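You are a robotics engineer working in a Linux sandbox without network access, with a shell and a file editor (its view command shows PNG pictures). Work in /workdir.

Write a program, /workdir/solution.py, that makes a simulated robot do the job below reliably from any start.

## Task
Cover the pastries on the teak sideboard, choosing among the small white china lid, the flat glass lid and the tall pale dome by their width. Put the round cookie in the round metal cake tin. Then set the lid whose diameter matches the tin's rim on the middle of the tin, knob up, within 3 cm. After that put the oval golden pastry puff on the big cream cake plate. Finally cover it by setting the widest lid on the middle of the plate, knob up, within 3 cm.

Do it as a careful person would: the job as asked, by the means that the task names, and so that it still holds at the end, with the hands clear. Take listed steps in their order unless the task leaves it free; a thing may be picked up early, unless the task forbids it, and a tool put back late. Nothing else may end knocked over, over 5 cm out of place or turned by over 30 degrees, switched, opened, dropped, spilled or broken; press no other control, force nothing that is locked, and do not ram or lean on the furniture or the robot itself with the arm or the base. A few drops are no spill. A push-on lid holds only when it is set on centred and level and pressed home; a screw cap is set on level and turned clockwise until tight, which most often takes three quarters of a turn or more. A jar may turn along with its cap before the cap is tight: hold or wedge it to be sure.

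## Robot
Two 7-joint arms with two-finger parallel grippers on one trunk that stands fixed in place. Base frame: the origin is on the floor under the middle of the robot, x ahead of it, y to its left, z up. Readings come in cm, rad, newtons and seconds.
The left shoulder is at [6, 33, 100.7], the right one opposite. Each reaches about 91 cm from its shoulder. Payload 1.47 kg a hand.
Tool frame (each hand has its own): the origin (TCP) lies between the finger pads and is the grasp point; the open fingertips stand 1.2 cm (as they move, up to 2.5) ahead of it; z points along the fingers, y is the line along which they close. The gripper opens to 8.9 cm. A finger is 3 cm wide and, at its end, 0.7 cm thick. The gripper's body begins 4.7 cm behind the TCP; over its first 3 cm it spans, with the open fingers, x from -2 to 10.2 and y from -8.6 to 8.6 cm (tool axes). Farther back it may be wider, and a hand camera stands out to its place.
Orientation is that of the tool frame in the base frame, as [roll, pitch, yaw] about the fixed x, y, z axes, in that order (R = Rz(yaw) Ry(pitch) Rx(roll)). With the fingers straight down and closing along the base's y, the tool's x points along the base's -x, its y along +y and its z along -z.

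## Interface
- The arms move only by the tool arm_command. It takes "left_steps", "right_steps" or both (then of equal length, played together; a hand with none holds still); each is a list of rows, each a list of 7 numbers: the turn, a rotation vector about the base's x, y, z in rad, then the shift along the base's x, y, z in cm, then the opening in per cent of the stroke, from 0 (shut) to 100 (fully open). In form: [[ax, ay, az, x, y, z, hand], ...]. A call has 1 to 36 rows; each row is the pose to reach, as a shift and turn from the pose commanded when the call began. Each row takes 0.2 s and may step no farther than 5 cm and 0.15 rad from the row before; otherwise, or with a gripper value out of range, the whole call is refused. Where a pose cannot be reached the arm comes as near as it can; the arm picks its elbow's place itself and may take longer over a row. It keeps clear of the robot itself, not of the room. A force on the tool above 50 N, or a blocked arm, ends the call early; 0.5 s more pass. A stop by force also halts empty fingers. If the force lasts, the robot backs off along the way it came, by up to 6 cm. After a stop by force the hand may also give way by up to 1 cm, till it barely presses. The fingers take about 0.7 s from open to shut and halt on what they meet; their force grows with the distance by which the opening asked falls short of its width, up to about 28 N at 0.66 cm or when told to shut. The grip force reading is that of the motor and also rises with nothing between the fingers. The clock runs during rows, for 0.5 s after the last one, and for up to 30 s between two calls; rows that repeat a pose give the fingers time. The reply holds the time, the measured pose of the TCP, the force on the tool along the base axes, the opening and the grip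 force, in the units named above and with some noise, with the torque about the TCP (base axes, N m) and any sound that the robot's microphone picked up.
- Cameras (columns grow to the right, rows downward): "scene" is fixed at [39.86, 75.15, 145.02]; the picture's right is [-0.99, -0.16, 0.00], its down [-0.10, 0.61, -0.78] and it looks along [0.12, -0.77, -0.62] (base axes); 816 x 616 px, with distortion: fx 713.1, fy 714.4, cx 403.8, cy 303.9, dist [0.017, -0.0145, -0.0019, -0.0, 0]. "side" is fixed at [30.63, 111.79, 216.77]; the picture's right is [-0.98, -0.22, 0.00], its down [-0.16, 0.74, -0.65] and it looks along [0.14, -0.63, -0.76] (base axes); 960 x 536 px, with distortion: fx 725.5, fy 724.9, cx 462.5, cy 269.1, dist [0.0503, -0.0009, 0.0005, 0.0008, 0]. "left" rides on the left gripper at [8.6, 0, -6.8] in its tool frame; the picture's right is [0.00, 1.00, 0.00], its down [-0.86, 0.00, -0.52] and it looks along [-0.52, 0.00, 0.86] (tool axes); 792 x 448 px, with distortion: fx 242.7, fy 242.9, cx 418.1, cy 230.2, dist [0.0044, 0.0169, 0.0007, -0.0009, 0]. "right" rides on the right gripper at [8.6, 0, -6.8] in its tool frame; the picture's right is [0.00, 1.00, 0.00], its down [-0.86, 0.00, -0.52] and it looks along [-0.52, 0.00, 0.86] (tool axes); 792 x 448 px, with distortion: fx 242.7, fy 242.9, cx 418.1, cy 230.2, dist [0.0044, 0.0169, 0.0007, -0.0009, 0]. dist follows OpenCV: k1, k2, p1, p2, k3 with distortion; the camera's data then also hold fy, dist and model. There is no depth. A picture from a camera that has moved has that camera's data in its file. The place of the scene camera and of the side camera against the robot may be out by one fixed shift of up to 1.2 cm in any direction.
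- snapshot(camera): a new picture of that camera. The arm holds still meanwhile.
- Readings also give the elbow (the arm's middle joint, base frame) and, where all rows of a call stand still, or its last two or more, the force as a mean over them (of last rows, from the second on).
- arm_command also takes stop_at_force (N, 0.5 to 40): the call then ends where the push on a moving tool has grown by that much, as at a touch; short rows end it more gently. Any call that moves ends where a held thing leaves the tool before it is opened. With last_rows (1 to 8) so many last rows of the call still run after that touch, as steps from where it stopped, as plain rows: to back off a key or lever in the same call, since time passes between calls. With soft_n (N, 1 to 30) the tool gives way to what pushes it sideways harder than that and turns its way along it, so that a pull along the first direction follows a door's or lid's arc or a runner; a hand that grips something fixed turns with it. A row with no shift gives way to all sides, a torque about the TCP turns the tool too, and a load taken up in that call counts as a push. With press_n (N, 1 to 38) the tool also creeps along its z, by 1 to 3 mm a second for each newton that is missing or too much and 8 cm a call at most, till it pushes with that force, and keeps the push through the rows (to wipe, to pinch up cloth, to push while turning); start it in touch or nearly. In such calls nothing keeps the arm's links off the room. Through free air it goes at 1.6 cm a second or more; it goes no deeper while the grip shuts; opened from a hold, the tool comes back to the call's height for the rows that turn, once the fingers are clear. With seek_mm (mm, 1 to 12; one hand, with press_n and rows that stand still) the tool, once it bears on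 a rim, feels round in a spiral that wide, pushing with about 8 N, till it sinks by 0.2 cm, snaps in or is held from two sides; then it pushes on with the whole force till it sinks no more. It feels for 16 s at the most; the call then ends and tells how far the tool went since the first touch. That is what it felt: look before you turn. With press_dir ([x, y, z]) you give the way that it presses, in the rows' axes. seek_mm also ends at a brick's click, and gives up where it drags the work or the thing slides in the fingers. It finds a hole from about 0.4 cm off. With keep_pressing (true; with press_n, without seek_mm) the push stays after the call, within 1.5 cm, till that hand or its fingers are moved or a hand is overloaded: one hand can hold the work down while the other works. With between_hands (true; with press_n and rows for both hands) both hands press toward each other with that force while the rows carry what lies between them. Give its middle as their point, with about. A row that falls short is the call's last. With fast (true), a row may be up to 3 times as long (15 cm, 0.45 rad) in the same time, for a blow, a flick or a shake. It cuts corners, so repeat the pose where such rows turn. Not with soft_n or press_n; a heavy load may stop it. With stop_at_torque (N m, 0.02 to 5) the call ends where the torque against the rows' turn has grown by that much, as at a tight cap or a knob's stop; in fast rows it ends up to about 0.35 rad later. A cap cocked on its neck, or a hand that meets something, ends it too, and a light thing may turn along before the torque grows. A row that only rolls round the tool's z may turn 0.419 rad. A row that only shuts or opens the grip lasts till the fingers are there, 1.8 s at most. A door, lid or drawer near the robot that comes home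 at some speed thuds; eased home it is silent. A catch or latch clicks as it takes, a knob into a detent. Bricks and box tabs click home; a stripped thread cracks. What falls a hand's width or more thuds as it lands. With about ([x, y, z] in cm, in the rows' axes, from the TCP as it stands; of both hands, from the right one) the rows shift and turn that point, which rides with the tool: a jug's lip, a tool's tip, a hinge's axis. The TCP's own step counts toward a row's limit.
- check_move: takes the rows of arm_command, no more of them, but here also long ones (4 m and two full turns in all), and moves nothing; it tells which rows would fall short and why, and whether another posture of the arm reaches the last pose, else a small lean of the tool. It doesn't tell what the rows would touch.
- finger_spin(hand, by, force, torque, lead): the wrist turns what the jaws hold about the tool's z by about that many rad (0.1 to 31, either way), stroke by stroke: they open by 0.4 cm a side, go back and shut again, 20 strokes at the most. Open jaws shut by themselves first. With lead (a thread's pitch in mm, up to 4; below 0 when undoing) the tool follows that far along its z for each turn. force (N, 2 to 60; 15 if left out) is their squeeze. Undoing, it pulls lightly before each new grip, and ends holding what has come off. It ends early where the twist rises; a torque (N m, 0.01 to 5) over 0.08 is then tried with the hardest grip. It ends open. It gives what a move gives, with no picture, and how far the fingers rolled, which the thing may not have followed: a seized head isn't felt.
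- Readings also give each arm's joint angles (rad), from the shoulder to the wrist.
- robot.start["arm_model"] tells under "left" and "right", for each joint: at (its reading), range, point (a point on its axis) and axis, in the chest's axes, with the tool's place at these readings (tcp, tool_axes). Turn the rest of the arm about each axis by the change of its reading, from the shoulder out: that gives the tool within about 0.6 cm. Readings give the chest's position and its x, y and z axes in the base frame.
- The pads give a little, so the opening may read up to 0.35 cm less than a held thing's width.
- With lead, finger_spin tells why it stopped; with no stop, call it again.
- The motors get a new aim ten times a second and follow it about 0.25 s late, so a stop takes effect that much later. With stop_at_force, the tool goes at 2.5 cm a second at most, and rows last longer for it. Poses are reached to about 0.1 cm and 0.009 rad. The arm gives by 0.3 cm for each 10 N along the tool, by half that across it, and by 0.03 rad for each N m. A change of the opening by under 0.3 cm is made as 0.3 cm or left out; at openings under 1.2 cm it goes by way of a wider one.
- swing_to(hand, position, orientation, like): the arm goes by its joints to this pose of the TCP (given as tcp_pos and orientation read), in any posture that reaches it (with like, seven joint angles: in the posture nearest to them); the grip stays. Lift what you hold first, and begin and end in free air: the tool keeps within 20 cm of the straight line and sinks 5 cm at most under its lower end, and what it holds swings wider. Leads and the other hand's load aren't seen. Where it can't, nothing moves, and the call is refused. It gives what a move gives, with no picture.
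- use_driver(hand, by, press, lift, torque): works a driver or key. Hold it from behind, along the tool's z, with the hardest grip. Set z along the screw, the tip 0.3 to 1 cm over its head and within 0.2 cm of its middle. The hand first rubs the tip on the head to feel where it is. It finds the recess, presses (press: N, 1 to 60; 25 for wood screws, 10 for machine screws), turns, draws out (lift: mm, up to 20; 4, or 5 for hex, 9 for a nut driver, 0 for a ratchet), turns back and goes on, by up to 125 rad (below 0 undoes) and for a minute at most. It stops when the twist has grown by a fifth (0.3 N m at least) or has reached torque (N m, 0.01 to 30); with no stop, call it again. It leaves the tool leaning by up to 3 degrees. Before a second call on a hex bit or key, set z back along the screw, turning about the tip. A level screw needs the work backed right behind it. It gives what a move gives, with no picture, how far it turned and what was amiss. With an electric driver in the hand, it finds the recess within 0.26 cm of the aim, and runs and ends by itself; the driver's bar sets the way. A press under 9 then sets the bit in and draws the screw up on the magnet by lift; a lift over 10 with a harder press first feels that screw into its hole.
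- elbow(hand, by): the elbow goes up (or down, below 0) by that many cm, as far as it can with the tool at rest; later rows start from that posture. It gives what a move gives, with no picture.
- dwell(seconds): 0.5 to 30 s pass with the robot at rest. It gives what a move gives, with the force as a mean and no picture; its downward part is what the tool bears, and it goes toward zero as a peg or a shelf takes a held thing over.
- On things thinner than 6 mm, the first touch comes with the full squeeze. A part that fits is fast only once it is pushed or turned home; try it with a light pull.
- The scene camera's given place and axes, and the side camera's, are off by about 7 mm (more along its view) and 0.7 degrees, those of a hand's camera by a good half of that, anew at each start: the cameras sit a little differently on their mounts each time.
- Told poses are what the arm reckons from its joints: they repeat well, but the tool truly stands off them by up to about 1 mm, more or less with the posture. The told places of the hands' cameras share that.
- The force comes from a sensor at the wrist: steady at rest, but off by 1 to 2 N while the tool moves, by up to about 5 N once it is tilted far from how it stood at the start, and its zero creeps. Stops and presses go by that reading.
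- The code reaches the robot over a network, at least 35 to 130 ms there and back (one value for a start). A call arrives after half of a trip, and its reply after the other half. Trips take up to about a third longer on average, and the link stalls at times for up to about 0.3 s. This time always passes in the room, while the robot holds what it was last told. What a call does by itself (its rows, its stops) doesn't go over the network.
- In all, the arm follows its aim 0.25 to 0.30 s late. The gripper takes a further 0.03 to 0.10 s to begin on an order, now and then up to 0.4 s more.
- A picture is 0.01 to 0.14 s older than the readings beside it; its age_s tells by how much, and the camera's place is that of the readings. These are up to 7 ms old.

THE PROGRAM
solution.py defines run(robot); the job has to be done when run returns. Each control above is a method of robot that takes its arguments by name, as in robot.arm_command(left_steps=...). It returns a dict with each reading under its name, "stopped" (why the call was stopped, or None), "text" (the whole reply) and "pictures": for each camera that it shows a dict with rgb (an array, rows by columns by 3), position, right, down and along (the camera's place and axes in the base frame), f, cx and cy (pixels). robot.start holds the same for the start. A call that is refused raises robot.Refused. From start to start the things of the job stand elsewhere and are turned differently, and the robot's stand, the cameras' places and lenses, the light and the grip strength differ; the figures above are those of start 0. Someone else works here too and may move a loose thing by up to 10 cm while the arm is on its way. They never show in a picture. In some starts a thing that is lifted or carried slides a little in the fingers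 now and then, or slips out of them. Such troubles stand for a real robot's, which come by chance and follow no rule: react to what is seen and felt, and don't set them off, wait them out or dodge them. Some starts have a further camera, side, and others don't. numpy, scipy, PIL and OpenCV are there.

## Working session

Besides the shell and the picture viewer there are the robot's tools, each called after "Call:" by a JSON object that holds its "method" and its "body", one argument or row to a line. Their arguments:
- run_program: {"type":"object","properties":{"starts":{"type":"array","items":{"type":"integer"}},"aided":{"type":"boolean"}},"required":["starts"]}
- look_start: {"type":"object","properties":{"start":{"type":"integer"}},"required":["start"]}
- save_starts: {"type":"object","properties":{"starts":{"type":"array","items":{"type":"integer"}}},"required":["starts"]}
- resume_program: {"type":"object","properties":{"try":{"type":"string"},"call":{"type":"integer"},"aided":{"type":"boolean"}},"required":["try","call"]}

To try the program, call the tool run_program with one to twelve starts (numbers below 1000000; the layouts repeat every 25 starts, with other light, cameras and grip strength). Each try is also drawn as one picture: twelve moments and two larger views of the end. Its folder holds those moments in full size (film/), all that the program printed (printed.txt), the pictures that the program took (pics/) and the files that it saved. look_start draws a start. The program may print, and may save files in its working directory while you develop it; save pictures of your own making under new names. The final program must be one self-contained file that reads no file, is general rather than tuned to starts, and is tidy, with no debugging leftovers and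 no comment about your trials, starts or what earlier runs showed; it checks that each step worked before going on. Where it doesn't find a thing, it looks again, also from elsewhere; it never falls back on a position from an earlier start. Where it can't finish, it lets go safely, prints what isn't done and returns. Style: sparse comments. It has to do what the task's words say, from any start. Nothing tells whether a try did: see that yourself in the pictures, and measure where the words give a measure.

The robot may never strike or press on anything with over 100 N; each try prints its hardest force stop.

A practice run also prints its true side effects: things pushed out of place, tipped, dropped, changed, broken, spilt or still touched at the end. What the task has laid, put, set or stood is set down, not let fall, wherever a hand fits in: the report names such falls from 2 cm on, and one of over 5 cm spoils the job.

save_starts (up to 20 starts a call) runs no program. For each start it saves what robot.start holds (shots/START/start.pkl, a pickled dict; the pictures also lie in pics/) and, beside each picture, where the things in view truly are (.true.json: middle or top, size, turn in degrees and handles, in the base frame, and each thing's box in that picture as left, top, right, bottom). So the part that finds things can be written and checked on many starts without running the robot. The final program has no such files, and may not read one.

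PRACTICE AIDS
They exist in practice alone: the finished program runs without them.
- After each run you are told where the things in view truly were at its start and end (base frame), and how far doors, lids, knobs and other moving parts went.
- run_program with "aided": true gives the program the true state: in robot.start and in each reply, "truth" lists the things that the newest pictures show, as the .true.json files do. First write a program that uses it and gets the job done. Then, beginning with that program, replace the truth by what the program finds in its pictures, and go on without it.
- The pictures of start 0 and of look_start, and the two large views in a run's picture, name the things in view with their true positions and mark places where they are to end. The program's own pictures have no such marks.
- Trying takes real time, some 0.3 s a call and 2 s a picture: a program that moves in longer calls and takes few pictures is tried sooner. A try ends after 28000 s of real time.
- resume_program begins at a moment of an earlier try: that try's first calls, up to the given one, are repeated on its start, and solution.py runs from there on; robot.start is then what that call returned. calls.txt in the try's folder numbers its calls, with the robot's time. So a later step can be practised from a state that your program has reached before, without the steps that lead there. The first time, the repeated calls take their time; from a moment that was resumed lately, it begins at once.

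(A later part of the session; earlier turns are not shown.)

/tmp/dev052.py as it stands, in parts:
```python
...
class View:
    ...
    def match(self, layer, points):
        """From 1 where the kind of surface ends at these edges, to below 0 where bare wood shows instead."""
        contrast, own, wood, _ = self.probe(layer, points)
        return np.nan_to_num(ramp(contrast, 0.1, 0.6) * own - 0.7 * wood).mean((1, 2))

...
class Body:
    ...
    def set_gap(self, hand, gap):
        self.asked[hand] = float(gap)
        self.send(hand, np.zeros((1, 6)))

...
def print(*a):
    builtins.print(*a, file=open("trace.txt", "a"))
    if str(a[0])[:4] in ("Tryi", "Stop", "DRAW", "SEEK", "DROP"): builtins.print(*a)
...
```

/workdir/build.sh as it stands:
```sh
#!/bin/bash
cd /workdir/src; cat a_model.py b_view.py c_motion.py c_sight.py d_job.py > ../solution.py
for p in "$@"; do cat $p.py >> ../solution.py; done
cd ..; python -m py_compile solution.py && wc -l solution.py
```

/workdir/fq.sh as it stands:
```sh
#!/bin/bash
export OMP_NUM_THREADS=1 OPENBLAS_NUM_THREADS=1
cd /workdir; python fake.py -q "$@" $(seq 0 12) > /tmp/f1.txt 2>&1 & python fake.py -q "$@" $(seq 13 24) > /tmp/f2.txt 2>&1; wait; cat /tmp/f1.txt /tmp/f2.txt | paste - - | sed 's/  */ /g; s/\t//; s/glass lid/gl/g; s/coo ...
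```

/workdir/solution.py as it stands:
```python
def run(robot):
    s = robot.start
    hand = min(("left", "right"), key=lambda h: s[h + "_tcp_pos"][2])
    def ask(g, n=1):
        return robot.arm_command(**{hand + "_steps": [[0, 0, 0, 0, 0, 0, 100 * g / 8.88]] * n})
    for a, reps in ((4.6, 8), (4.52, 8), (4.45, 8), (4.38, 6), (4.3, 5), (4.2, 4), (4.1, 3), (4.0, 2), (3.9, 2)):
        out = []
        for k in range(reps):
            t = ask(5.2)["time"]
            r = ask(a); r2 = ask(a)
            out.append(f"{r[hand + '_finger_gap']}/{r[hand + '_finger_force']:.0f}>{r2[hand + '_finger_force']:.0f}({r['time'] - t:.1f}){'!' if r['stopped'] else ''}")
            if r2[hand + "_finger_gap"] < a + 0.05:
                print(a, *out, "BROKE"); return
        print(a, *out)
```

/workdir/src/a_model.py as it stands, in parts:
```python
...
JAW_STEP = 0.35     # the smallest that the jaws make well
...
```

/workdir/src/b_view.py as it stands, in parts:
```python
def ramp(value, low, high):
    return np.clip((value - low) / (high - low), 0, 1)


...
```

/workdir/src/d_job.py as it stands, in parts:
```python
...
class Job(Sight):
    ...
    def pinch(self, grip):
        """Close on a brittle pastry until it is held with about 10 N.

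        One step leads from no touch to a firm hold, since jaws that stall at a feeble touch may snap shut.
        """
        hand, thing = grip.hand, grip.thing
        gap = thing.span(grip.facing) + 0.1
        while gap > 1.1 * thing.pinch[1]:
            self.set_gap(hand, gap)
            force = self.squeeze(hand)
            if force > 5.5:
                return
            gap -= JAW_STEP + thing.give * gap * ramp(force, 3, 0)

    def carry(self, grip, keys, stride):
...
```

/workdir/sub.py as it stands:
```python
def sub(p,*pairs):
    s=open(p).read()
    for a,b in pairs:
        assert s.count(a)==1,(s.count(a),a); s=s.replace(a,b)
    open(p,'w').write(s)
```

```bash
cd /workdir && python - <<'EOF'
import glob,re
rows=[]
for f in sorted(glob.glob('runs/*/trace.txt')):
    n=int(f.split('/')[1][:3])
    if n<25: continue
    c=None; seq=[]; 
    for l in open(f):
        if l.startswith('CHOSE') or l.startswith('PLAN'):
            if l.split()[1] in('cookie','puff','glass','dome'): c=l.split()[1]
        m=re.match(r'#(\d+) ([\d.]+) \w n(\d+) .*gap ([\d.]+) ([\d.]+)N(.*)',l)
        if m and c=='cookie':
            g,F=float(m[4]),float(m[5])
            if m[3]=='1' and 4.0<g<5.3: seq.append(f"{g}/{F}"+('!' if 'left' in m[6] else ''))
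            elif m[3]=='1' and seq and g<6.0 and len(seq)<4 and seq[-1][-1]!='^' and g>5.3: seq.append('^')
            elif seq:
                rows.append((f.split('/')[1],' '.join(seq))); seq=[]
for r in rows:
    if len(r[1].split())>1: print(*r)
EOF
```

```text
025_start0 4.97/0.1 4.83/6.2
025_start13 4.93/0.0 4.93/8.1
026_start302 5.06/0.9 4.96/8.9
026_start304 5.04/0.9 5.01/10.3
026_start306 5.0/0.7 4.96/10.9
026_start308 4.99/1.1 4.99/8.6
026_start310 4.99/0.0 4.84/6.3
026_start311 4.99/0.5 4.99/9.6
026_start315 5.01/0.2 4.97/9.9
026_start318 5.0/0.3 4.97/9.9
028_start109 5.0/1.0 4.81/3.3 ^ 4.66/4.3!
028_start109 4.96/0.8 4.85/7.1
028_start109 5.0/0.1 4.88/7.6
028_start219 5.0/0.4 5.0/10.9
028_start308 5.04/0.7 4.99/9.2
028_start410 5.0/0.3 4.91/8.4
028_start410 4.91/0.0 4.89/6.1
028_start411 5.0/0.2 4.97/7.9
030_start109 5.03/1.7 ^ 4.96/3.9 ^ 4.96/8.5
030_start109 5.0/0.3 5.0/12.7
030_start308 4.99/0.2 4.97/7.4
030_start402 5.0/0.3 5.0/9.6
030_start410 5.0/0.0 4.84/4.7 ^ 4.84/8.0
030_start410 5.0/0.2 4.89/5.4
030_start410 4.91/0.0 4.84/3.9 ^ 4.84/7.5
030_start410 5.0/0.4 4.96/16.0
030_start412 4.99/0.3 4.84/7.2
030_start423 5.02/0.0 4.83/5.8
051_start3021 5.02/0.6 4.85/5.1
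052_start3021 5.02/0.6 4.85/5.2
052_start3023 5.0/0.7 4.97/9.0
052_start3035 5.0/0.7 4.88/8.6
052_start3060 5.04/0.5 4.88/4.0 ^ 4.88/7.7
052_start3060 4.96/0.7 4.92/6.9
056_start4002 5.04/0.9 5.0/12.3
056_start4007 5.0/0.0 4.89/5.4
072_start2021 5.0/0.3 4.84/4.6 4.28/0.2!
072_start3035 5.0/0.5 4.88/8.8
072_start4002 5.0/1.3 5.0/14.2
072_start4004 5.0/0.0 4.88/10.8
072_start4009 4.99/0.1 4.84/4.7 4.84/13.2
072_start4009 4.99/0.1 4.88/5.2 4.88/13.2
072_start4010 5.0/0.6 4.88/4.8 4.88/13.9
```

```bash
cd /workdir && PYTHONPATH=. python - <<'EOF'
from sub import sub
sub('src/d_job.py',
("""        One step leads from no touch to a firm hold, since jaws that stall at a feeble touch may snap shut.
""","""        Each step aims straight at a firm hold, since jaws that stall at a feeble touch may snap shut.
"""),
("""            gap -= JAW_STEP + thing.give * gap * ramp(force, 3, 0)
""","""            step = (JAW_STEP + thing.give * gap) * (1 - force / 8)
            if step < JAW_STEP:
                self.set_gap(hand, gap + 0.8)     # a fine step needs a run-up
            gap -= step
"""))
EOF
sed -n 236,255p src/d_job.py; ./build.sh; ./fq.sh 2>&1 | tail -30; cat src/b_view.py src/c_sight.py
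```

```text
    def pinch(self, grip):
        """Close on a brittle pastry until it is held with about 10 N.

        Each step aims straight at a firm hold, since jaws that stall at a feeble touch may snap shut.
        """
        hand, thing = grip.hand, grip.thing
        gap = thing.span(grip.facing) + 0.1
        while gap > 1.1 * thing.pinch[1]:
            self.set_gap(hand, gap)
            force = self.squeeze(hand)
            if force > 5.5:
                return
            step = (JAW_STEP + thing.give * gap) * (1 - force / 8)
            if step < JAW_STEP:
                self.set_gap(hand, gap + 0.8)     # a fine step needs a run-up
            gap -= step

    def carry(self, grip, keys, stride):
        """Take the held thing through the key poses, noting the way, and go on if it only shifts in the fingers."""
        hand, way = grip.hand, between(np.vstack([self.pose(grip.hand), keys]), stride, 0.13)
1215 solution.py
== 0 t=109 cpu=4 furn 1.0 0 b0 gl t42 held thing 1.2 tin arm 14.0 left b27/15 t62 puff brink 4.8 puff roof 0.5 over 1.9 gl plate side 1.5 dome tin ck l11 | gl l13 | puff l13 | dome l2 |
== 1 t=119 cpu=4 furn 0.8 2 b5 - t0 thing 0.9 tin arm 6.2 left b27/15 t72 puff brink 4.3 puff roof 0.5 over 1.9 gl plate side 1.5 dome tin ck l25 | gl l15 | puff l13 | dome l2 |
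== 2 t=132 cpu=11 furn 0.7 0 b10 gl t44 thing 0.8 tin arm 12.9 left b27/15 t85 puff brink 6.8 puff roof 0.5 over 1.9 gl plate side 1.5 dome tin ck l20 | gl l79 | puff l41! | CLEAR puff 7 | puff l38! | puff l13 | dome l2 |
== 3 t=110 cpu=5 furn 1.0 0 b0 gl t42 held thing 1.2 tin arm 12.7 right b15/5 t0 - brink 4.2 puff roof 0.5 over 1.9 gl plate side 1.5 dome tin ck l11 | gl l13 | puff l26 | dome l2 |
== 4 t=110 cpu=4 furn -0.4 2 b8 - t0 thing 1.2 tin arm 13.1 left b27/15 t60 puff brink 9.2 puff roof 0.5 over 1.9 gl plate side 1.5 dome tin ck l17 | gl l14 | puff l16 | dome l1 |
== 5 t=128 cpu=8 furn 1.0 0 b0 gl t42 held thing 1.0 dome arm 12.4 left b26/15 t74 puff brink 6.9 puff roof 0.5 over 1.9 gl plate side 1.5 dome tin ck l13 | gl l13 | puff l54! | CLEAR puff 7 | puff l52! | puff l11 | dome l1 |
== 6 t=112 cpu=4 furn 0.9 0 b0 gl t46 held thing 0.9 tin arm 13.8 right b15/5 t0 - brink 5.1 puff roof 0.5 over 1.9 gl plate side 1.5 dome tin ck l18 | gl l15 | puff l16 | dome l0 |
== 7 t=131 cpu=7 furn 0.9 0 b0 gl t45 held thing 1.2 tin arm 10.3 left b27/15 t83 puff brink 4.7 ck roof 0.5 over 1.9 gl plate side 1.5 dome tin ck l11 | gl l14 | puff l35! | CLEAR puff 6 | puff l35! | puff l12 | dome l2 |
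== 8 t=136 cpu=9 furn 1.1 0 b0 gl t44 held thing 1.2 tin arm 12.4 left b27/15 t64 puff brink 4.7 puff roof 0.5 over 1.9 gl plate side 1.5 dome tin ck l11 | gl l13 | puff l46! | CLEAR puff 8 | puff l40! | puff l15 | dome l2 |
== 9 t=108 cpu=4 furn 0.0 3 b5 - t0 thing 0.1 dome arm 6.9 left b27/15 t13 ck brink 3.5 ck roof 0.5 over 1.9 gl plate side 1.5 dome tin ck l13 | gl l13 | puff l26 | dome l1 |
== 10 t=142 cpu=16 furn 0.2 0 b20 gl t44 thing 1.0 tin arm -2.5 left b27/39 t77 puff brink 5.5 ck roof 0.5 over 2.0 gl plate side 1.5 dome tin ck r83 | CLEAR ck 1 | gl r28 | puff r117! | CLEAR puff 8 | puff l105! | puff r33 | dome r1 |
== 11 t=133 cpu=7 furn 0.7 0 b0 gl t46 thing 0.6 tin arm 14.6 left b27/15 t80 puff brink 6.9 puff roof 0.5 over 1.9 gl plate side 1.5 dome tin ck l30 | gl l20 | puff l39! | CLEAR puff 7 | puff l38! | puff l10 | dome l1 |
== 12 t=136 cpu=9 furn 1.0 0 b0 gl t72 held thing 0.9 tin arm 9.5 left b27/15 t35 ck brink 3.8 puff roof 0.5 over 1.9 gl plate side 1.5 dome tin ck l63 | CLEAR ck 6 | ck l33 | ck l10 | gl l14 | puff l12 | dome l1 |
== 13 t=115 cpu=4 furn 1.0 0 b0 gl t49 held thing 1.2 tin arm 6.2 left b27/15 t62 puff brink 6.1 puff roof 0.5 over 1.9 gl plate side 1.5 dome tin ck l17 | gl l14 | puff l15 | dome l2 |
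== 14 t=111 cpu=4 furn -0.1 2 b5 - t0 thing 1.2 tin arm 12.9 right b15/5 t1 - brink 4.1 ck roof 0.5 over 1.9 gl plate side 1.4 dome tin ck l11 | gl l13 | puff l15 | dome l2 |
== 15 t=153 cpu=9 furn 1.0 0 b0 gl t66 held thing 0.3 dome arm 14.0 left b27/15 t106 puff brink 5.0 puff roof 0.5 over 1.9 gl plate side 1.5 dome tin ck l48 | CLEAR ck 5 | ck l34 | ck l10 | gl l14 | puff l26! | CLEAR puff 5 | puff l19! | puff l10 | dome l3 |
== 16 t=113 cpu=4 furn 1.1 0 b0 gl t47 held thing 0.8 tin arm 11.8 left b27/15 t60 puff brink 5.5 puff roof 0.5 over 1.9 gl plate side 1.5 dome tin ck l25 | gl l14 | puff l18 | dome l2 |
== 17 t=131 cpu=6 furn 0.9 0 b0 gl t43 held thing 1.2 tin arm 10.4 left b27/15 t83 puff brink 4.2 puff roof 0.5 over 1.9 gl plate side 1.5 dome tin ck l11 | gl l13 | puff l38! | CLEAR puff 7 | puff l33! | puff l13 | dome l2 |
== 18 t=127 cpu=6 furn 1.0 0 b0 gl t44 held thing 1.2 tin arm 11.3 left b27/15 t76 puff brink 6.7 puff roof 0.5 over 1.9 gl plate side 1.5 dome tin ck l11 | gl l13 | puff l26! | CLEAR puff 7 | puff l33! | puff l8 | dome l2 |
== 19 t=137 cpu=12 furn 0.7 0 b0 gl t63 thing 0.0 tin arm 22.8 left b27/15 t32 ck brink 5.8 ck roof 0.5 over 1.9 gl plate side 1.5 dome tin ck l66 | CLEAR ck 5 | ck l34 | ck l24 | gl l40 | puff l26 | dome r7 |
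== 20 t=110 cpu=4 furn 1.0 0 b0 gl t45 held thing 1.0 dome arm 8.2 left b27/15 t64 puff brink 6.4 puff roof 0.5 over 1.9 gl plate side 1.5 dome tin ck l22 | gl l13 | puff l17 | dome l2 |
== 21 t=135 cpu=10 furn -0.0 1 b15 puff t68 thing 0.7 dome arm 6.0 left b26/15 t62 puff brink 6.9 puff roof 0.5 over 1.9 gl plate side 1.5 dome tin ck l26 | gl l14 | puff l55! | CLEAR puff 9 | puff l44! | puff l14 | dome l1 |
== 22 t=126 cpu=7 furn 1.0 0 b0 gl t43 held thing 0.0 dome arm 10.3 left b27/15 t75 puff brink 4.6 ck roof 0.5 over 1.9 gl plate side 1.5 dome tin ck l10 | gl l13 | puff l41! | CLEAR puff 9 | puff l43! | puff l8 | dome l2 |
== 23 t=129 cpu=9 furn -0.6 2 b9 - t0 thing 0.5 dome arm 15.1 left b27/15 t76 puff brink 3.9 ck roof 0.5 over 1.9 gl plate side 1.5 dome tin ck l10 | gl l13 | puff l61! | CLEAR puff 9 | puff l62! | puff l9 | dome l2 |
== 24 t=109 cpu=4 furn 1.0 0 b0 gl t45 held thing 1.2 tin arm 12.4 left b27/15 t63 puff brink 8.1 puff roof 0.5 over 1.9 gl plate side 1.5 dome tin ck l21 | gl l13 | puff l12 | dome l1 |


def ramp(value, low, high):
    return np.clip((value - low) / (high - low), 0, 1)


def white_balance(picture):
    """Gains that take a camera's colour cast off the room's plain surfaces, leaving the warm light."""
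    pixels = np.array(picture["rgb"][::4, ::4], float).reshape(-1, 3)
    level = pixels.max(1)
    plain = pixels[(level > 70) & (level < 235) & (pixels.min(1) > 0.62 * level)]
    return np.float32([1.02, 1, 0.93] / np.median(plain / plain[:, 1:2], axis=0) if len(plain) > 500 else [1, 1, 1])


def surfaces(colour):
    """How much each pixel looks like each kind of surface, from 0 to 1."""
    red, green, blue = cv2.split(colour)
    level = np.maximum(np.maximum(red, green), blue) + 8
    reddish, yellowish = (red - green) / level, (green - blue) / level
    plain = ramp(np.abs(reddish + yellowish), 0.46, 0.32) * ramp(np.abs(reddish), 0.22, 0.12)
    return {"golden": ramp(yellowish - reddish, -0.08, 0) * ramp(reddish + yellowish, 0.38, 0.48) * ramp(green, 12, 26),
            "wood": ramp(reddish, 0.14, 0.26) * ramp(yellowish - reddish, 0.1, 0) * ramp(yellowish, 0, 0.1),
            "pink": ramp(reddish, 0.35, 0.55) * ramp(yellowish, -0.05, -0.15) * ramp(red, 40, 70),
            "blue": ramp(reddish + yellowish, -0.25, -0.4) * ramp(reddish, -0.05, -0.15) * ramp(blue, 30, 50),
            "black": ramp(level, 90, 50),
            "pale": plain * ramp(green, 70, 130),
            "grey": plain * ramp(green, 18, 36) * (1 - 0.7 * ramp(green, 140, 190))}


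def across(edges, spread, count):
    """Points [probe, offset, xyz] on both sides of straight edges."""
    start, end, way_out = np.reshape(edges, (-1, 3, 1, 1, 3)).swapaxes(0, 1)
    offsets = spread * np.array([[-1], [-2.5], [1], [2.5]])
    return (start + np.linspace(0, 1, count)[:, None, None] * (end - start) + offsets * way_out).reshape(-1, 4, 3)


def outline(rings, states, eye, offsets, count):
    """Points [state, probe, offset, xyz] across the silhouette of a thing. A state is place, yaw, lean and scale."""
    turn = tipping(states[:, 4:6]) @ Rotation.from_euler("z", states[:, 3:4]).as_matrix()
    x, y, z = np.einsum("nab,na->bn", turn, eye - states[:, :3])[..., None, None]
    angles = np.arange(count)[:, None] * 2 * np.pi / count
    cos, sin, rings = np.cos(angles), np.sin(angles), np.array(rings, float)
    slope = ((rings[:, 0] - x) * cos - y * sin + rings[:, 1]) / np.maximum(z - rings[:, 2], 0.5)
    shift, radius, height = np.moveaxis(rings[slope.argmax(-1)], -1, 0)[..., None]
    radius = radius * states[:, 6, None, None] + offsets
    local = bundle(shift + radius * cos, radius * sin, height).reshape(len(states), -1, 3)
    return (states[:, None, :3] + local @ turn.swapaxes(1, 2)).reshape(*radius.shape, 3)


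class View:
    """One picture, freed of its distortion. What cannot be seen in it is NaN, and counts neither for nor against a match."""

    def __init__(self, picture, gains):
        lens = np.array([[picture["f"], 0, picture["cx"]], [0, picture.get("fy", picture["f"]), picture["cy"]], [0, 0, 1]])
        rgb, dist = np.array(picture["rgb"], np.float32) * gains, np.array(picture.get("dist", np.zeros(5)), float)
        straight = cv2.initUndistortRectifyMap(lens, dist, None, lens, rgb.shape[1::-1], cv2.CV_32FC1)
        colour = cv2.remap(cv2.GaussianBlur(rgb, (0, 0), 0.7), *straight, cv2.INTER_LINEAR, borderValue=(np.nan,) * 3)
        self.eye, self.focal = np.array(picture["position"], float), picture["f"]
        self.matrix = lens @ [picture[axis] for axis in ("right", "down", "along")]
        self.kinds, self.shades = surfaces(colour), colour[..., ::2] + 10

    def blank(self, middles, radii):
        height, width = self.shades.shape[:2]
        rows, columns = np.mgrid[2:height:4, 2:width:4]
        rays = (bundle(columns, rows, 1) @ np.linalg.inv(self.matrix).T).astype(np.float32)
        rays /= np.linalg.norm(rays, axis=-1, keepdims=True)
        middles = (middles - self.eye).astype(np.float32)
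        tangents = (middles ** 2).sum(1) - radii ** 2
        blocked = (rays @ middles[tangents > 4].T > np.sqrt(tangents[tangents > 4])).any(-1)
        self.shades[cv2.resize(blocked.astype(np.uint8), (width, height), interpolation=cv2.INTER_NEAREST) > 0] = np.nan

    def pixels(self, points):
        image = (points - self.eye) @ self.matrix.T
        return np.clip(image[..., :2] / np.maximum(image[..., 2:], 0.1), -9999, 9999).astype(np.float32)

    def layer(self, kind, rivals=()):
        """What is needed to match one kind of surface, without the things that could be mistaken for it."""
        layer = np.dstack([self.shades, self.kinds[kind], self.kinds["wood"] * (1 - self.kinds[kind])])
        for thing in rivals:
            rim = self.pixels(outline(thing.rings, thing.state()[None], self.eye, np.array([0.4]), 24)[0, :, 0])
            cv2.fillConvexPoly(layer, cv2.convexHull(rim.astype(np.int32)), (np.nan,) * 4)
        return layer

    def probe(self, layer, points):
        """For points [trial, probe, offset] across edges: the contrast, the kind and wood inside, and the kind outside."""
        pixels = self.pixels(points.reshape(len(points), -1, 3))
        values = cv2.remap(layer, pixels, None, cv2.INTER_LINEAR, borderValue=(np.nan,) * 4)
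        inner, outer = np.moveaxis(values.reshape(*points.shape[:2], 2, -1, 4), (2, 4), (0, 1))
        level = np.maximum(inner[:2], outer[:2])
        step = np.abs(inner[:2] - outer[:2]) / np.maximum(level[..., :1], level[..., -1:])
        return step.max(0), inner[2], inner[3], outer[2]

    def match(self, layer, points):
        """From 1 where the kind of surface ends at these edges, to below 0 where bare wood shows instead."""
        contrast, own, wood, _ = self.probe(layer, points)
        return np.nan_to_num(ramp(contrast, 0.1, 0.6) * own - 0.7 * wood).mean((1, 2))

    def likeness(self, layer, thing, states, slack=0):
        """How well the thing is seen in each state; with a slack of some cm the match is rough and quick."""
        pixel = np.linalg.norm(states[:, :3].mean(0) - self.eye) / self.focal

        def points(rings, count):
            spread = np.array([slack]) if slack else max(1.5 * pixel, 0.085 + 0.015 * rings[0][1]) * np.array([1, 2.5])
            return outline(rings, states, self.eye, np.r_[-spread, spread], count // 3 if slack else count)

        rim = self.match(layer, points(thing.rings, 48))
        if not thing.knob:
            return rim
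        contrast, own, _, around = self.probe(layer, points([(0, thing.knob[0], thing.pinch[2])], 24))
        if thing.colour == "grey":      # the knob on the glass is dark; the others show only faintly
            return 0.6 * rim + 0.4 * np.nan_to_num(ramp(contrast, 0.1, 0.6) * around - own).mean((1, 2))
        return 0.85 * rim + 0.4 * np.nan_to_num(ramp(contrast, 0.02, 0.1) * own * around).mean((1, 2))


class Sight(Body):
    """Finds the room and the things in it."""

    def __init__(self, robot):
        super().__init__(robot)
        self.cameras = [camera for camera in robot.start["pictures"] if camera not in HANDS]
        self.gains = {camera: white_balance(picture) for camera, picture in robot.start["pictures"].items()}
        self.errors = {camera: np.zeros(3) for camera in self.gains}
        self.trust, self.held = dict.fromkeys(HANDS, 0.4), None

    def view(self, camera, picture=None):
        view = View(picture or self.robot.snapshot(camera=camera)["pictures"][camera], self.gains[camera])
        if camera in HANDS:
            if self.trust[camera] < 0.85 and not self.held:
                self.align_with_fingers(camera, view)
            view.eye += tool_axes(self.pose(camera)) @ self.errors[camera]
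        else:
            view.eye += self.errors[camera]
        for hand in HANDS:
            middles, radii = self.bulk(hand)
            view.blank(middles, radii + (0.1 if hand == camera else 1))
        return view

    def align_with_fingers(self, hand, view):
        """Learn how a hand's camera sits on its mount from where it sees the fingers."""
        pose, gap, layer = self.pose(hand), self.gap(hand), view.layer("black")
        finger = across(FINGER, 0.075, 5) + [0, gap / 2, fingertip(gap)]
        points = np.r_[finger, finger * [1, -1, 1]]

        def cost(errors):
            return 0.02 * (errors ** 2).sum(1) - view.match(layer, (points - errors[:, None, None]) @ tool_axes(pose).T + pose[:3])

        error, value = search(cost, [-1.3] * 3, [1.3] * 3, size=192, rounds=7)
        if -value > self.trust[hand]:
            self.errors[hand], self.trust[hand] = error, -value

    def align_with_things(self, camera, view):
        """Learn the error of a fixed camera from the things that a hand's camera has placed."""
        layers = {thing: view.layer(thing.colour) for thing in self.things if thing.at is not None}

        def cost(errors, slack):
            shifts = np.c_[errors, np.zeros((len(errors), 4))]
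            return -sum(view.likeness(layer, thing, thing.state() - shifts, slack) for thing, layer in layers.items())

        rough, _ = search(lambda errors: cost(errors, 0.9), [-3.5] * 3, [3.5] * 3)
        self.errors[camera], _ = search(lambda errors: cost(errors, 0), rough - 1.5, rough + 1.5, size=64, rounds=5)
        view.eye += self.errors[camera]

    def find_room(self, views):
        """Match the furniture's edges; a trial gives the sideboard's middle, and its heading in degrees."""
        layers = [(view, view.layer(kind), edges) for view in views for kind, edges in LANDMARKS.items()]

        def cost(trials, spread, count):
            turns = Rotation.from_euler("z", -trials[:, 2:], degrees=True).as_matrix()[:, None]
            middles = bundle(trials[:, 0], trials[:, 1], TOP)[:, None, None]
            return -sum(len(edges) * view.match(layer, (across(edges, spread, count) - MIDDLE) @ turns + middles)
                        for view, layer, edges in layers)

        def refined(trial, spread):
            reach = spread * np.array([6, 9, 7])
            return search(lambda trials: cost(trials, spread, 10), trial - reach, trial + reach, trial)

        if self.room:
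            rough = [np.array([*self.room.to_base(MIDDLE)[:2], np.degrees(self.room.heading)])]
        else:
            grid = np.mgrid[35:90:3.0, -55:56:5, -66:67:4].reshape(3, -1).T
            rough = peaks(grid, cost(grid, 2.5, 4), 10, [7, 7, 7])
        best, _ = min((refined(trial, 1) for trial in rough), key=lambda fit: fit[1])
        best, _ = refined(best, 0.3)
        heading = np.radians(best[2])
        self.room = Room(*best[:2] - Rotation.from_euler("z", heading).apply(MIDDLE)[:2], heading)

    def resting(self, thing, trials):
        """The states in which the thing comes to rest at these places: level, or leaning on another thing.

        The heights and leans of the trials are corrections, which count only where it may lie askew.
        """
        rests, radius = np.zeros((len(trials), 7)), thing.radius
        for under in self.things:
            if (thing.pinch and not under.lost and under not in (thing, self.held and self.held.thing)
                    and under.radius > max(4, 0.8 * radius) and (thing.at is None or under.at[2] < thing.at[2] + 0.5)):
                x, y = (under.at[:2] - trials[:, :2]).T
                away, rise = np.hypot(x, y) + 1e-6, under.seat(thing)[2] - TOP
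                hollow = thing.height > 3
                pivot = (away ** 2 + radius ** 2 - under.radius ** 2) / (2 * away) if hollow else away - under.radius
                slope = np.where(pivot < 0, 0, np.minimum(rise / (radius + np.abs(pivot)), 0.8))
                height, angle = np.where(pivot < 0, rise, radius * slope), np.arcsin(slope)
                higher = (pivot < (0.9 * radius if thing.knob else 0)) & (height > rests[:, 2])
                rests[higher] = bundle(0, 0, height, 0, angle * y / away, -angle * x / away, 0)[higher]
        states = trials + rests + [0, 0, TOP, 0, 0, 0, 0]
        level = (np.hypot(rests[:, 4], rests[:, 5]) == 0) & (not thing.tumbled())
        states[level] -= trials[level] * [0, 0, 1, 0, 1, 1, 0]
        states[:, 2] = np.maximum(states[:, 2], TOP + radius * np.sin(np.hypot(states[:, 4], states[:, 5])))
        return states

    def guesses(self, thing):
        """Trials spread over the sideboard, or round the thing's last place."""
        yaws = np.arange(4 if thing.oval else 1) * np.pi / 4
        depth, along, yaw = (part.ravel() for part in np.meshgrid(np.arange(2, 46), np.arange(88), yaws))
        trials = np.c_[self.room.to_base(bundle(depth, along, 0)), bundle(yaw, 0, 0, 1)]
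        return trials if thing.lost else trials[np.linalg.norm(trials[:, :2] - thing.at[:2], axis=1) < 12]

    def fit(self, thing, views, measure=False):
        """The state in which the thing is seen best, how well, and how well it is seen at its last place."""
        alike = [thing.colour] if thing.colour == "golden" or thing.tumbled() else ["grey", "pale"]
        rivals = [item for item in self.things if item is not thing and not item.lost and not item.floor
                  and (item.colour in alike or self.held and item is self.held.thing)]
        layers = [view.layer(thing.colour, rivals) for view in views]

        def cost(trials, slack=0):
            states = self.resting(thing, trials)
            seen = np.array([view.likeness(layer, thing, states, slack) for view, layer in zip(views, layers)])
            walls = self.room.gaps(states[:, :3] + [0, 0, thing.height], self.room.furniture[:2])
            buried = sum((upright < 0) * np.maximum(0, thing.radius - 2.5 - level) for level, upright in walls)
            return ((trials * [0, 0, 0.1, 0, 1, 1, 0]) ** 2).sum(1) + 0.1 * buried - (seen * np.abs(seen)).sum(0)

        def refined(trial):
            leaning = self.resting(thing, trial[None] + [0, 0, 0, 0, 0.01, 0, 0])[0, 4:6].any()
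            reach = np.array([1.5, 1.5, 2 * leaning, 0.5 * thing.oval, 0.2 * leaning, 0.2 * leaning, 0.08 * measure])
            return search(cost, trial - reach, trial + reach, trial, size=8 * np.count_nonzero(reach) ** 2 + 16, rounds=6)

        fits, before, doubt = [], 0, np.array([0.35, 0.35, 0, 0, 0, 0, 0])
        if thing.at is not None:
            last = thing.state() * [1, 1, 0, 1, 0, 0, 1]
            last[4:6] = 0 if thing.lost else thing.lean - self.resting(thing, last[None])[0, 4:6]
            fits, before = [refined(last)], search(cost, last - doubt, last + doubt, size=16, rounds=1)[1]
            if thing.lost and thing.tumbled():
                reach = np.array([10, 10, 1, 0, 0.4, 0.4, 0])
                fits.append(refined(search(lambda trials: cost(trials, 0.7), last - reach, last + reach, size=768)[0]))
        if thing.lost or fits[0][1] > -0.3 * len(views):
            trials = self.guesses(thing)
            if len(trials):
                fits += map(refined, peaks(trials, cost(trials, 0.45 + 0.05 * thing.radius), 4, [2.5, 2.5]))
        best, value = min(fits, key=lambda fit: fit[1])
        return self.resting(thing, best[None])[0], *np.sqrt(np.maximum(0, [-value, -before]))

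    def find(self, thing, views, measure=False):
        """Update where the thing lies, and if asked its width; False if it is not seen."""
        state, clearness, _ = self.fit(thing, views, measure)
        if clearness > SEEN:
            thing.settle(state)
            if measure:
                thing.width = 2 * thing.rings[0][1] * state[6]
        return clearness > SEEN

    def screened(self, thing, eyes):
        """Whether a tall thing stands between this one and each eye."""
        rays = np.linspace(eyes, thing.at + [0, 0, thing.height], 40, axis=-2)
        tall = [item.solids()[0] for item in self.things if item is not thing and item.at is not None and item.height > 3]
        return np.any([outside(*gaps).min(-1) < 0.8 for gaps in self.room.gaps(rays, np.reshape(tall, (-1, 8)))], 0)

    def look_again(self, thing, view):
        thing.lost = not (self.find(thing, [view]) or self.screened(thing, view.eye))

    def check(self, thing, views):
        """Update the place of a thing that may be half hidden, but only if it is seen better elsewhere; gives its shift."""
        (state, clearness, before), place = self.fit(thing, views), thing.at
        least, lead = (0.2, 0.1) if len(views) > 1 and thing.colour == "grey" else (0.45, 0.2)
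        if clearness > max(least, before + lead):
            thing.settle(state)
        return np.linalg.norm(thing.at - place)

    def check_others(self, thing, views):
        """Check all other things that lie in the open; gives the largest shift."""
        known, shifts = [item for item in self.things if not item.lost], [0]
        for item in known:
            hidden = any(cover.at[2] + cover.height > item.at[2] + item.height
                         and np.linalg.norm((cover.at - item.at)[:2]) < cover.radius - 2 for cover in known)
            if item is not thing and not hidden:
                shifts.append(self.check(item, views))
        return max(shifts)

    def views(self):
        return [self.view(camera) for camera in (self.hand, *self.cameras)]

    def seek(self, thing, measure=False):
        """Look for a thing over the whole sideboard, from one place after another."""
        thing.lost = True
        stations = [] if thing.at is None else [np.append(self.room.from_base(thing.at)[:2], TOP)]
        for station in stations + [MIDDLE + shift for shift in ([0, 0, 0], [0, -20, 0], [0, 25, 0], [12, -5, 0])]:
            try:
                self.watch(self.room.to_base(station), 34)
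            except Stuck:
                continue
            if self.find(thing, self.views(), measure):
                return True
        return False

    def survey(self):
        """Find the room and the things in the first pictures, then measure them from above."""
        first = {camera: self.view(camera, picture) for camera, picture in self.robot.start["pictures"].items()}
        self.find_room(first.values())
        for thing in reversed(self.things):
            self.find(thing, first.values())
        middle = np.mean([thing.at for thing in self.things if thing.floor and not thing.lost] or [self.room.to_base(MIDDLE)], 0)
        self.hand = min(HANDS, key=lambda hand: np.linalg.norm(middle - self.arms[hand].points[0]))
        self.watch(self.room.to_base(MIDDLE), 38)
        above = self.view(self.hand)
        missing = [thing for thing in reversed(self.things) if not self.find(thing, [above], measure=True)]
        for camera in self.cameras:
            self.align_with_things(camera, first[camera])
        self.find_room([above, *first.values()])
        for thing in missing:
            self.seek(thing, measure=True)
```

```bash
cd /workdir && cp -r src bak/src_074 && cp solution.py bak/solution_074.py && grep -c truth solution.py; cat fin2.py | head -60; cat mont.py
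```

```text
0
from ev2 import *
from scipy.spatial.transform import Rotation as Ro
def tool(r,h): return np.array(r[h+'_tcp_pos']),Ro.from_euler('xyz',r[h+'_orientation']).as_matrix()
D=[]
def add(tag,pic,r,h):
    v=View(pic,0,np.zeros((1,3)),np.zeros(1)); lay=v.layer('black'); v.kinds=v.shades=None; D.append((tag,h,v,lay,*tool(r,h),r[h+'_finger_gap']))
for n,st,th in shots():
    for h in HANDS: add(n,st['pictures'][h],st,h)
ns=len(D)
for d,L,n0 in logs('009_*'):
    k=[l for l in L[n0:] if l['cam'] in HANDS and not l['held'] and l['reading'][l['cam']+'_finger_force']<2 and (len(l['things'])!=2 or 0)]
    for l in k[:10]: add(int(d.split('start')[1]),picture(l),l['reading'],l['cam'])
E=np.array([[-1.5,0,-3.2,-1.5,0,-.6,0,-1,0],[-1.1,0,-.1,1,0,-.1,0,-1,0],[1.2,.15,-.2,1.2,.55,-.2,0,0,1],[1.4,.7,-.6,1.4,.7,-1.8,0,1,0]],float)
def pts(E,g,off):
    sh=np.linspace(0,1,5)[:,None]; P=(E[:,None,:3]+sh*(E[:,None,3:6]-E[:,None,:3]))[:,:,None]+off[:,None]*E[:,None,None,6:]
    P=P.reshape(-1,len(off),3)+[0,g/2,M['fingertip'](g)]; return np.r_[P,P*[1,-1,1]]
off=np.array([-.07,-.2,.07,.2])
def sc(x,E,S): _,h,v,lay,t,R,g=x; return v.match(lay,(pts(E,g,off)-S[:,None,None])@R.T+t)
for it in range(5):
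    F=[search(lambda S:-sc(x,E,S)+.02*(S**2).sum(1),[-1.3]*3,[1.3]*3,size=192,rounds=7) for x in D]; S=np.array([f[0] for f in F]); c=-np.array([f[1] for f in F]); good=c>.45
    m=S[:ns][good[:ns]].mean(0); print(it,np.percentile(c,[0,10,50,90]),m,S[:ns][good[:ns]].std(0))
    E[:,[0,3]]-=m[0]; E[:,[2,5]]-=m[2]; S-=m*[1,0,1]
    if it==4: break
    for e in range(len(E)):
        best=[]
        for a in np.arange(-.2,.21,.04):
            for b in np.arange(-.2,.21,.04):
                if e==2 and abs(a-b)>.01: continue
                Q=E[e:e+1].copy(); Q[0,:3]+=a*Q[0,6:]; Q[0,3:6]+=b*Q[0,6:]; best.append((np.mean([sc(x,Q,s[None])[0] for x,s,g in zip(D,S,good) if g]),a,b))
        _,a,b=max(best); E[e,:3]+=a*E[e,6:]; E[e,3:6]+=b*E[e,6:]
print(E); print(np.sort(c[:ns]))
ax=np.array([[0,1,0],[-.86,0,-.52],[-.52,0,.86]])
for key in sorted({x[:2] for x in D[ns:]}):
    k=[i for i,x in enumerate(D) if x[:2]==key]; A=S[k]@ax.T; g=c[k]>.55; print(key,c[k].round(1),'cam',np.median(A[g],0),'spread',np.abs(A[g]-np.median(A[g],0)).max(0) if g.any() else '')
import sys,cv2,numpy as np
out=sys.argv[1]; cols=int(sys.argv[2]); sc=float(sys.argv[3]); fs=sys.argv[4:]
ims=[cv2.imread(f) for f in fs]; 
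ims=[cv2.resize(i,None,fx=sc,fy=sc,interpolation=cv2.INTER_AREA) for i in ims]
H=max(i.shape[0] for i in ims); W=max(i.shape[1] for i in ims)
rows=(len(ims)+cols-1)//cols; o=np.zeros((rows*H,cols*W,3),np.uint8)
for k,(i,f) in enumerate(zip(ims,fs)):
    cv2.putText(i,'/'.join(f.split('/')[-3::2]),(3,12),0,.4,(0,255,0),1); o[k//cols*H:k//cols*H+i.shape[0],k%cols*W:k%cols*W+i.shape[1]]=i
cv2.imwrite(out,o)
```

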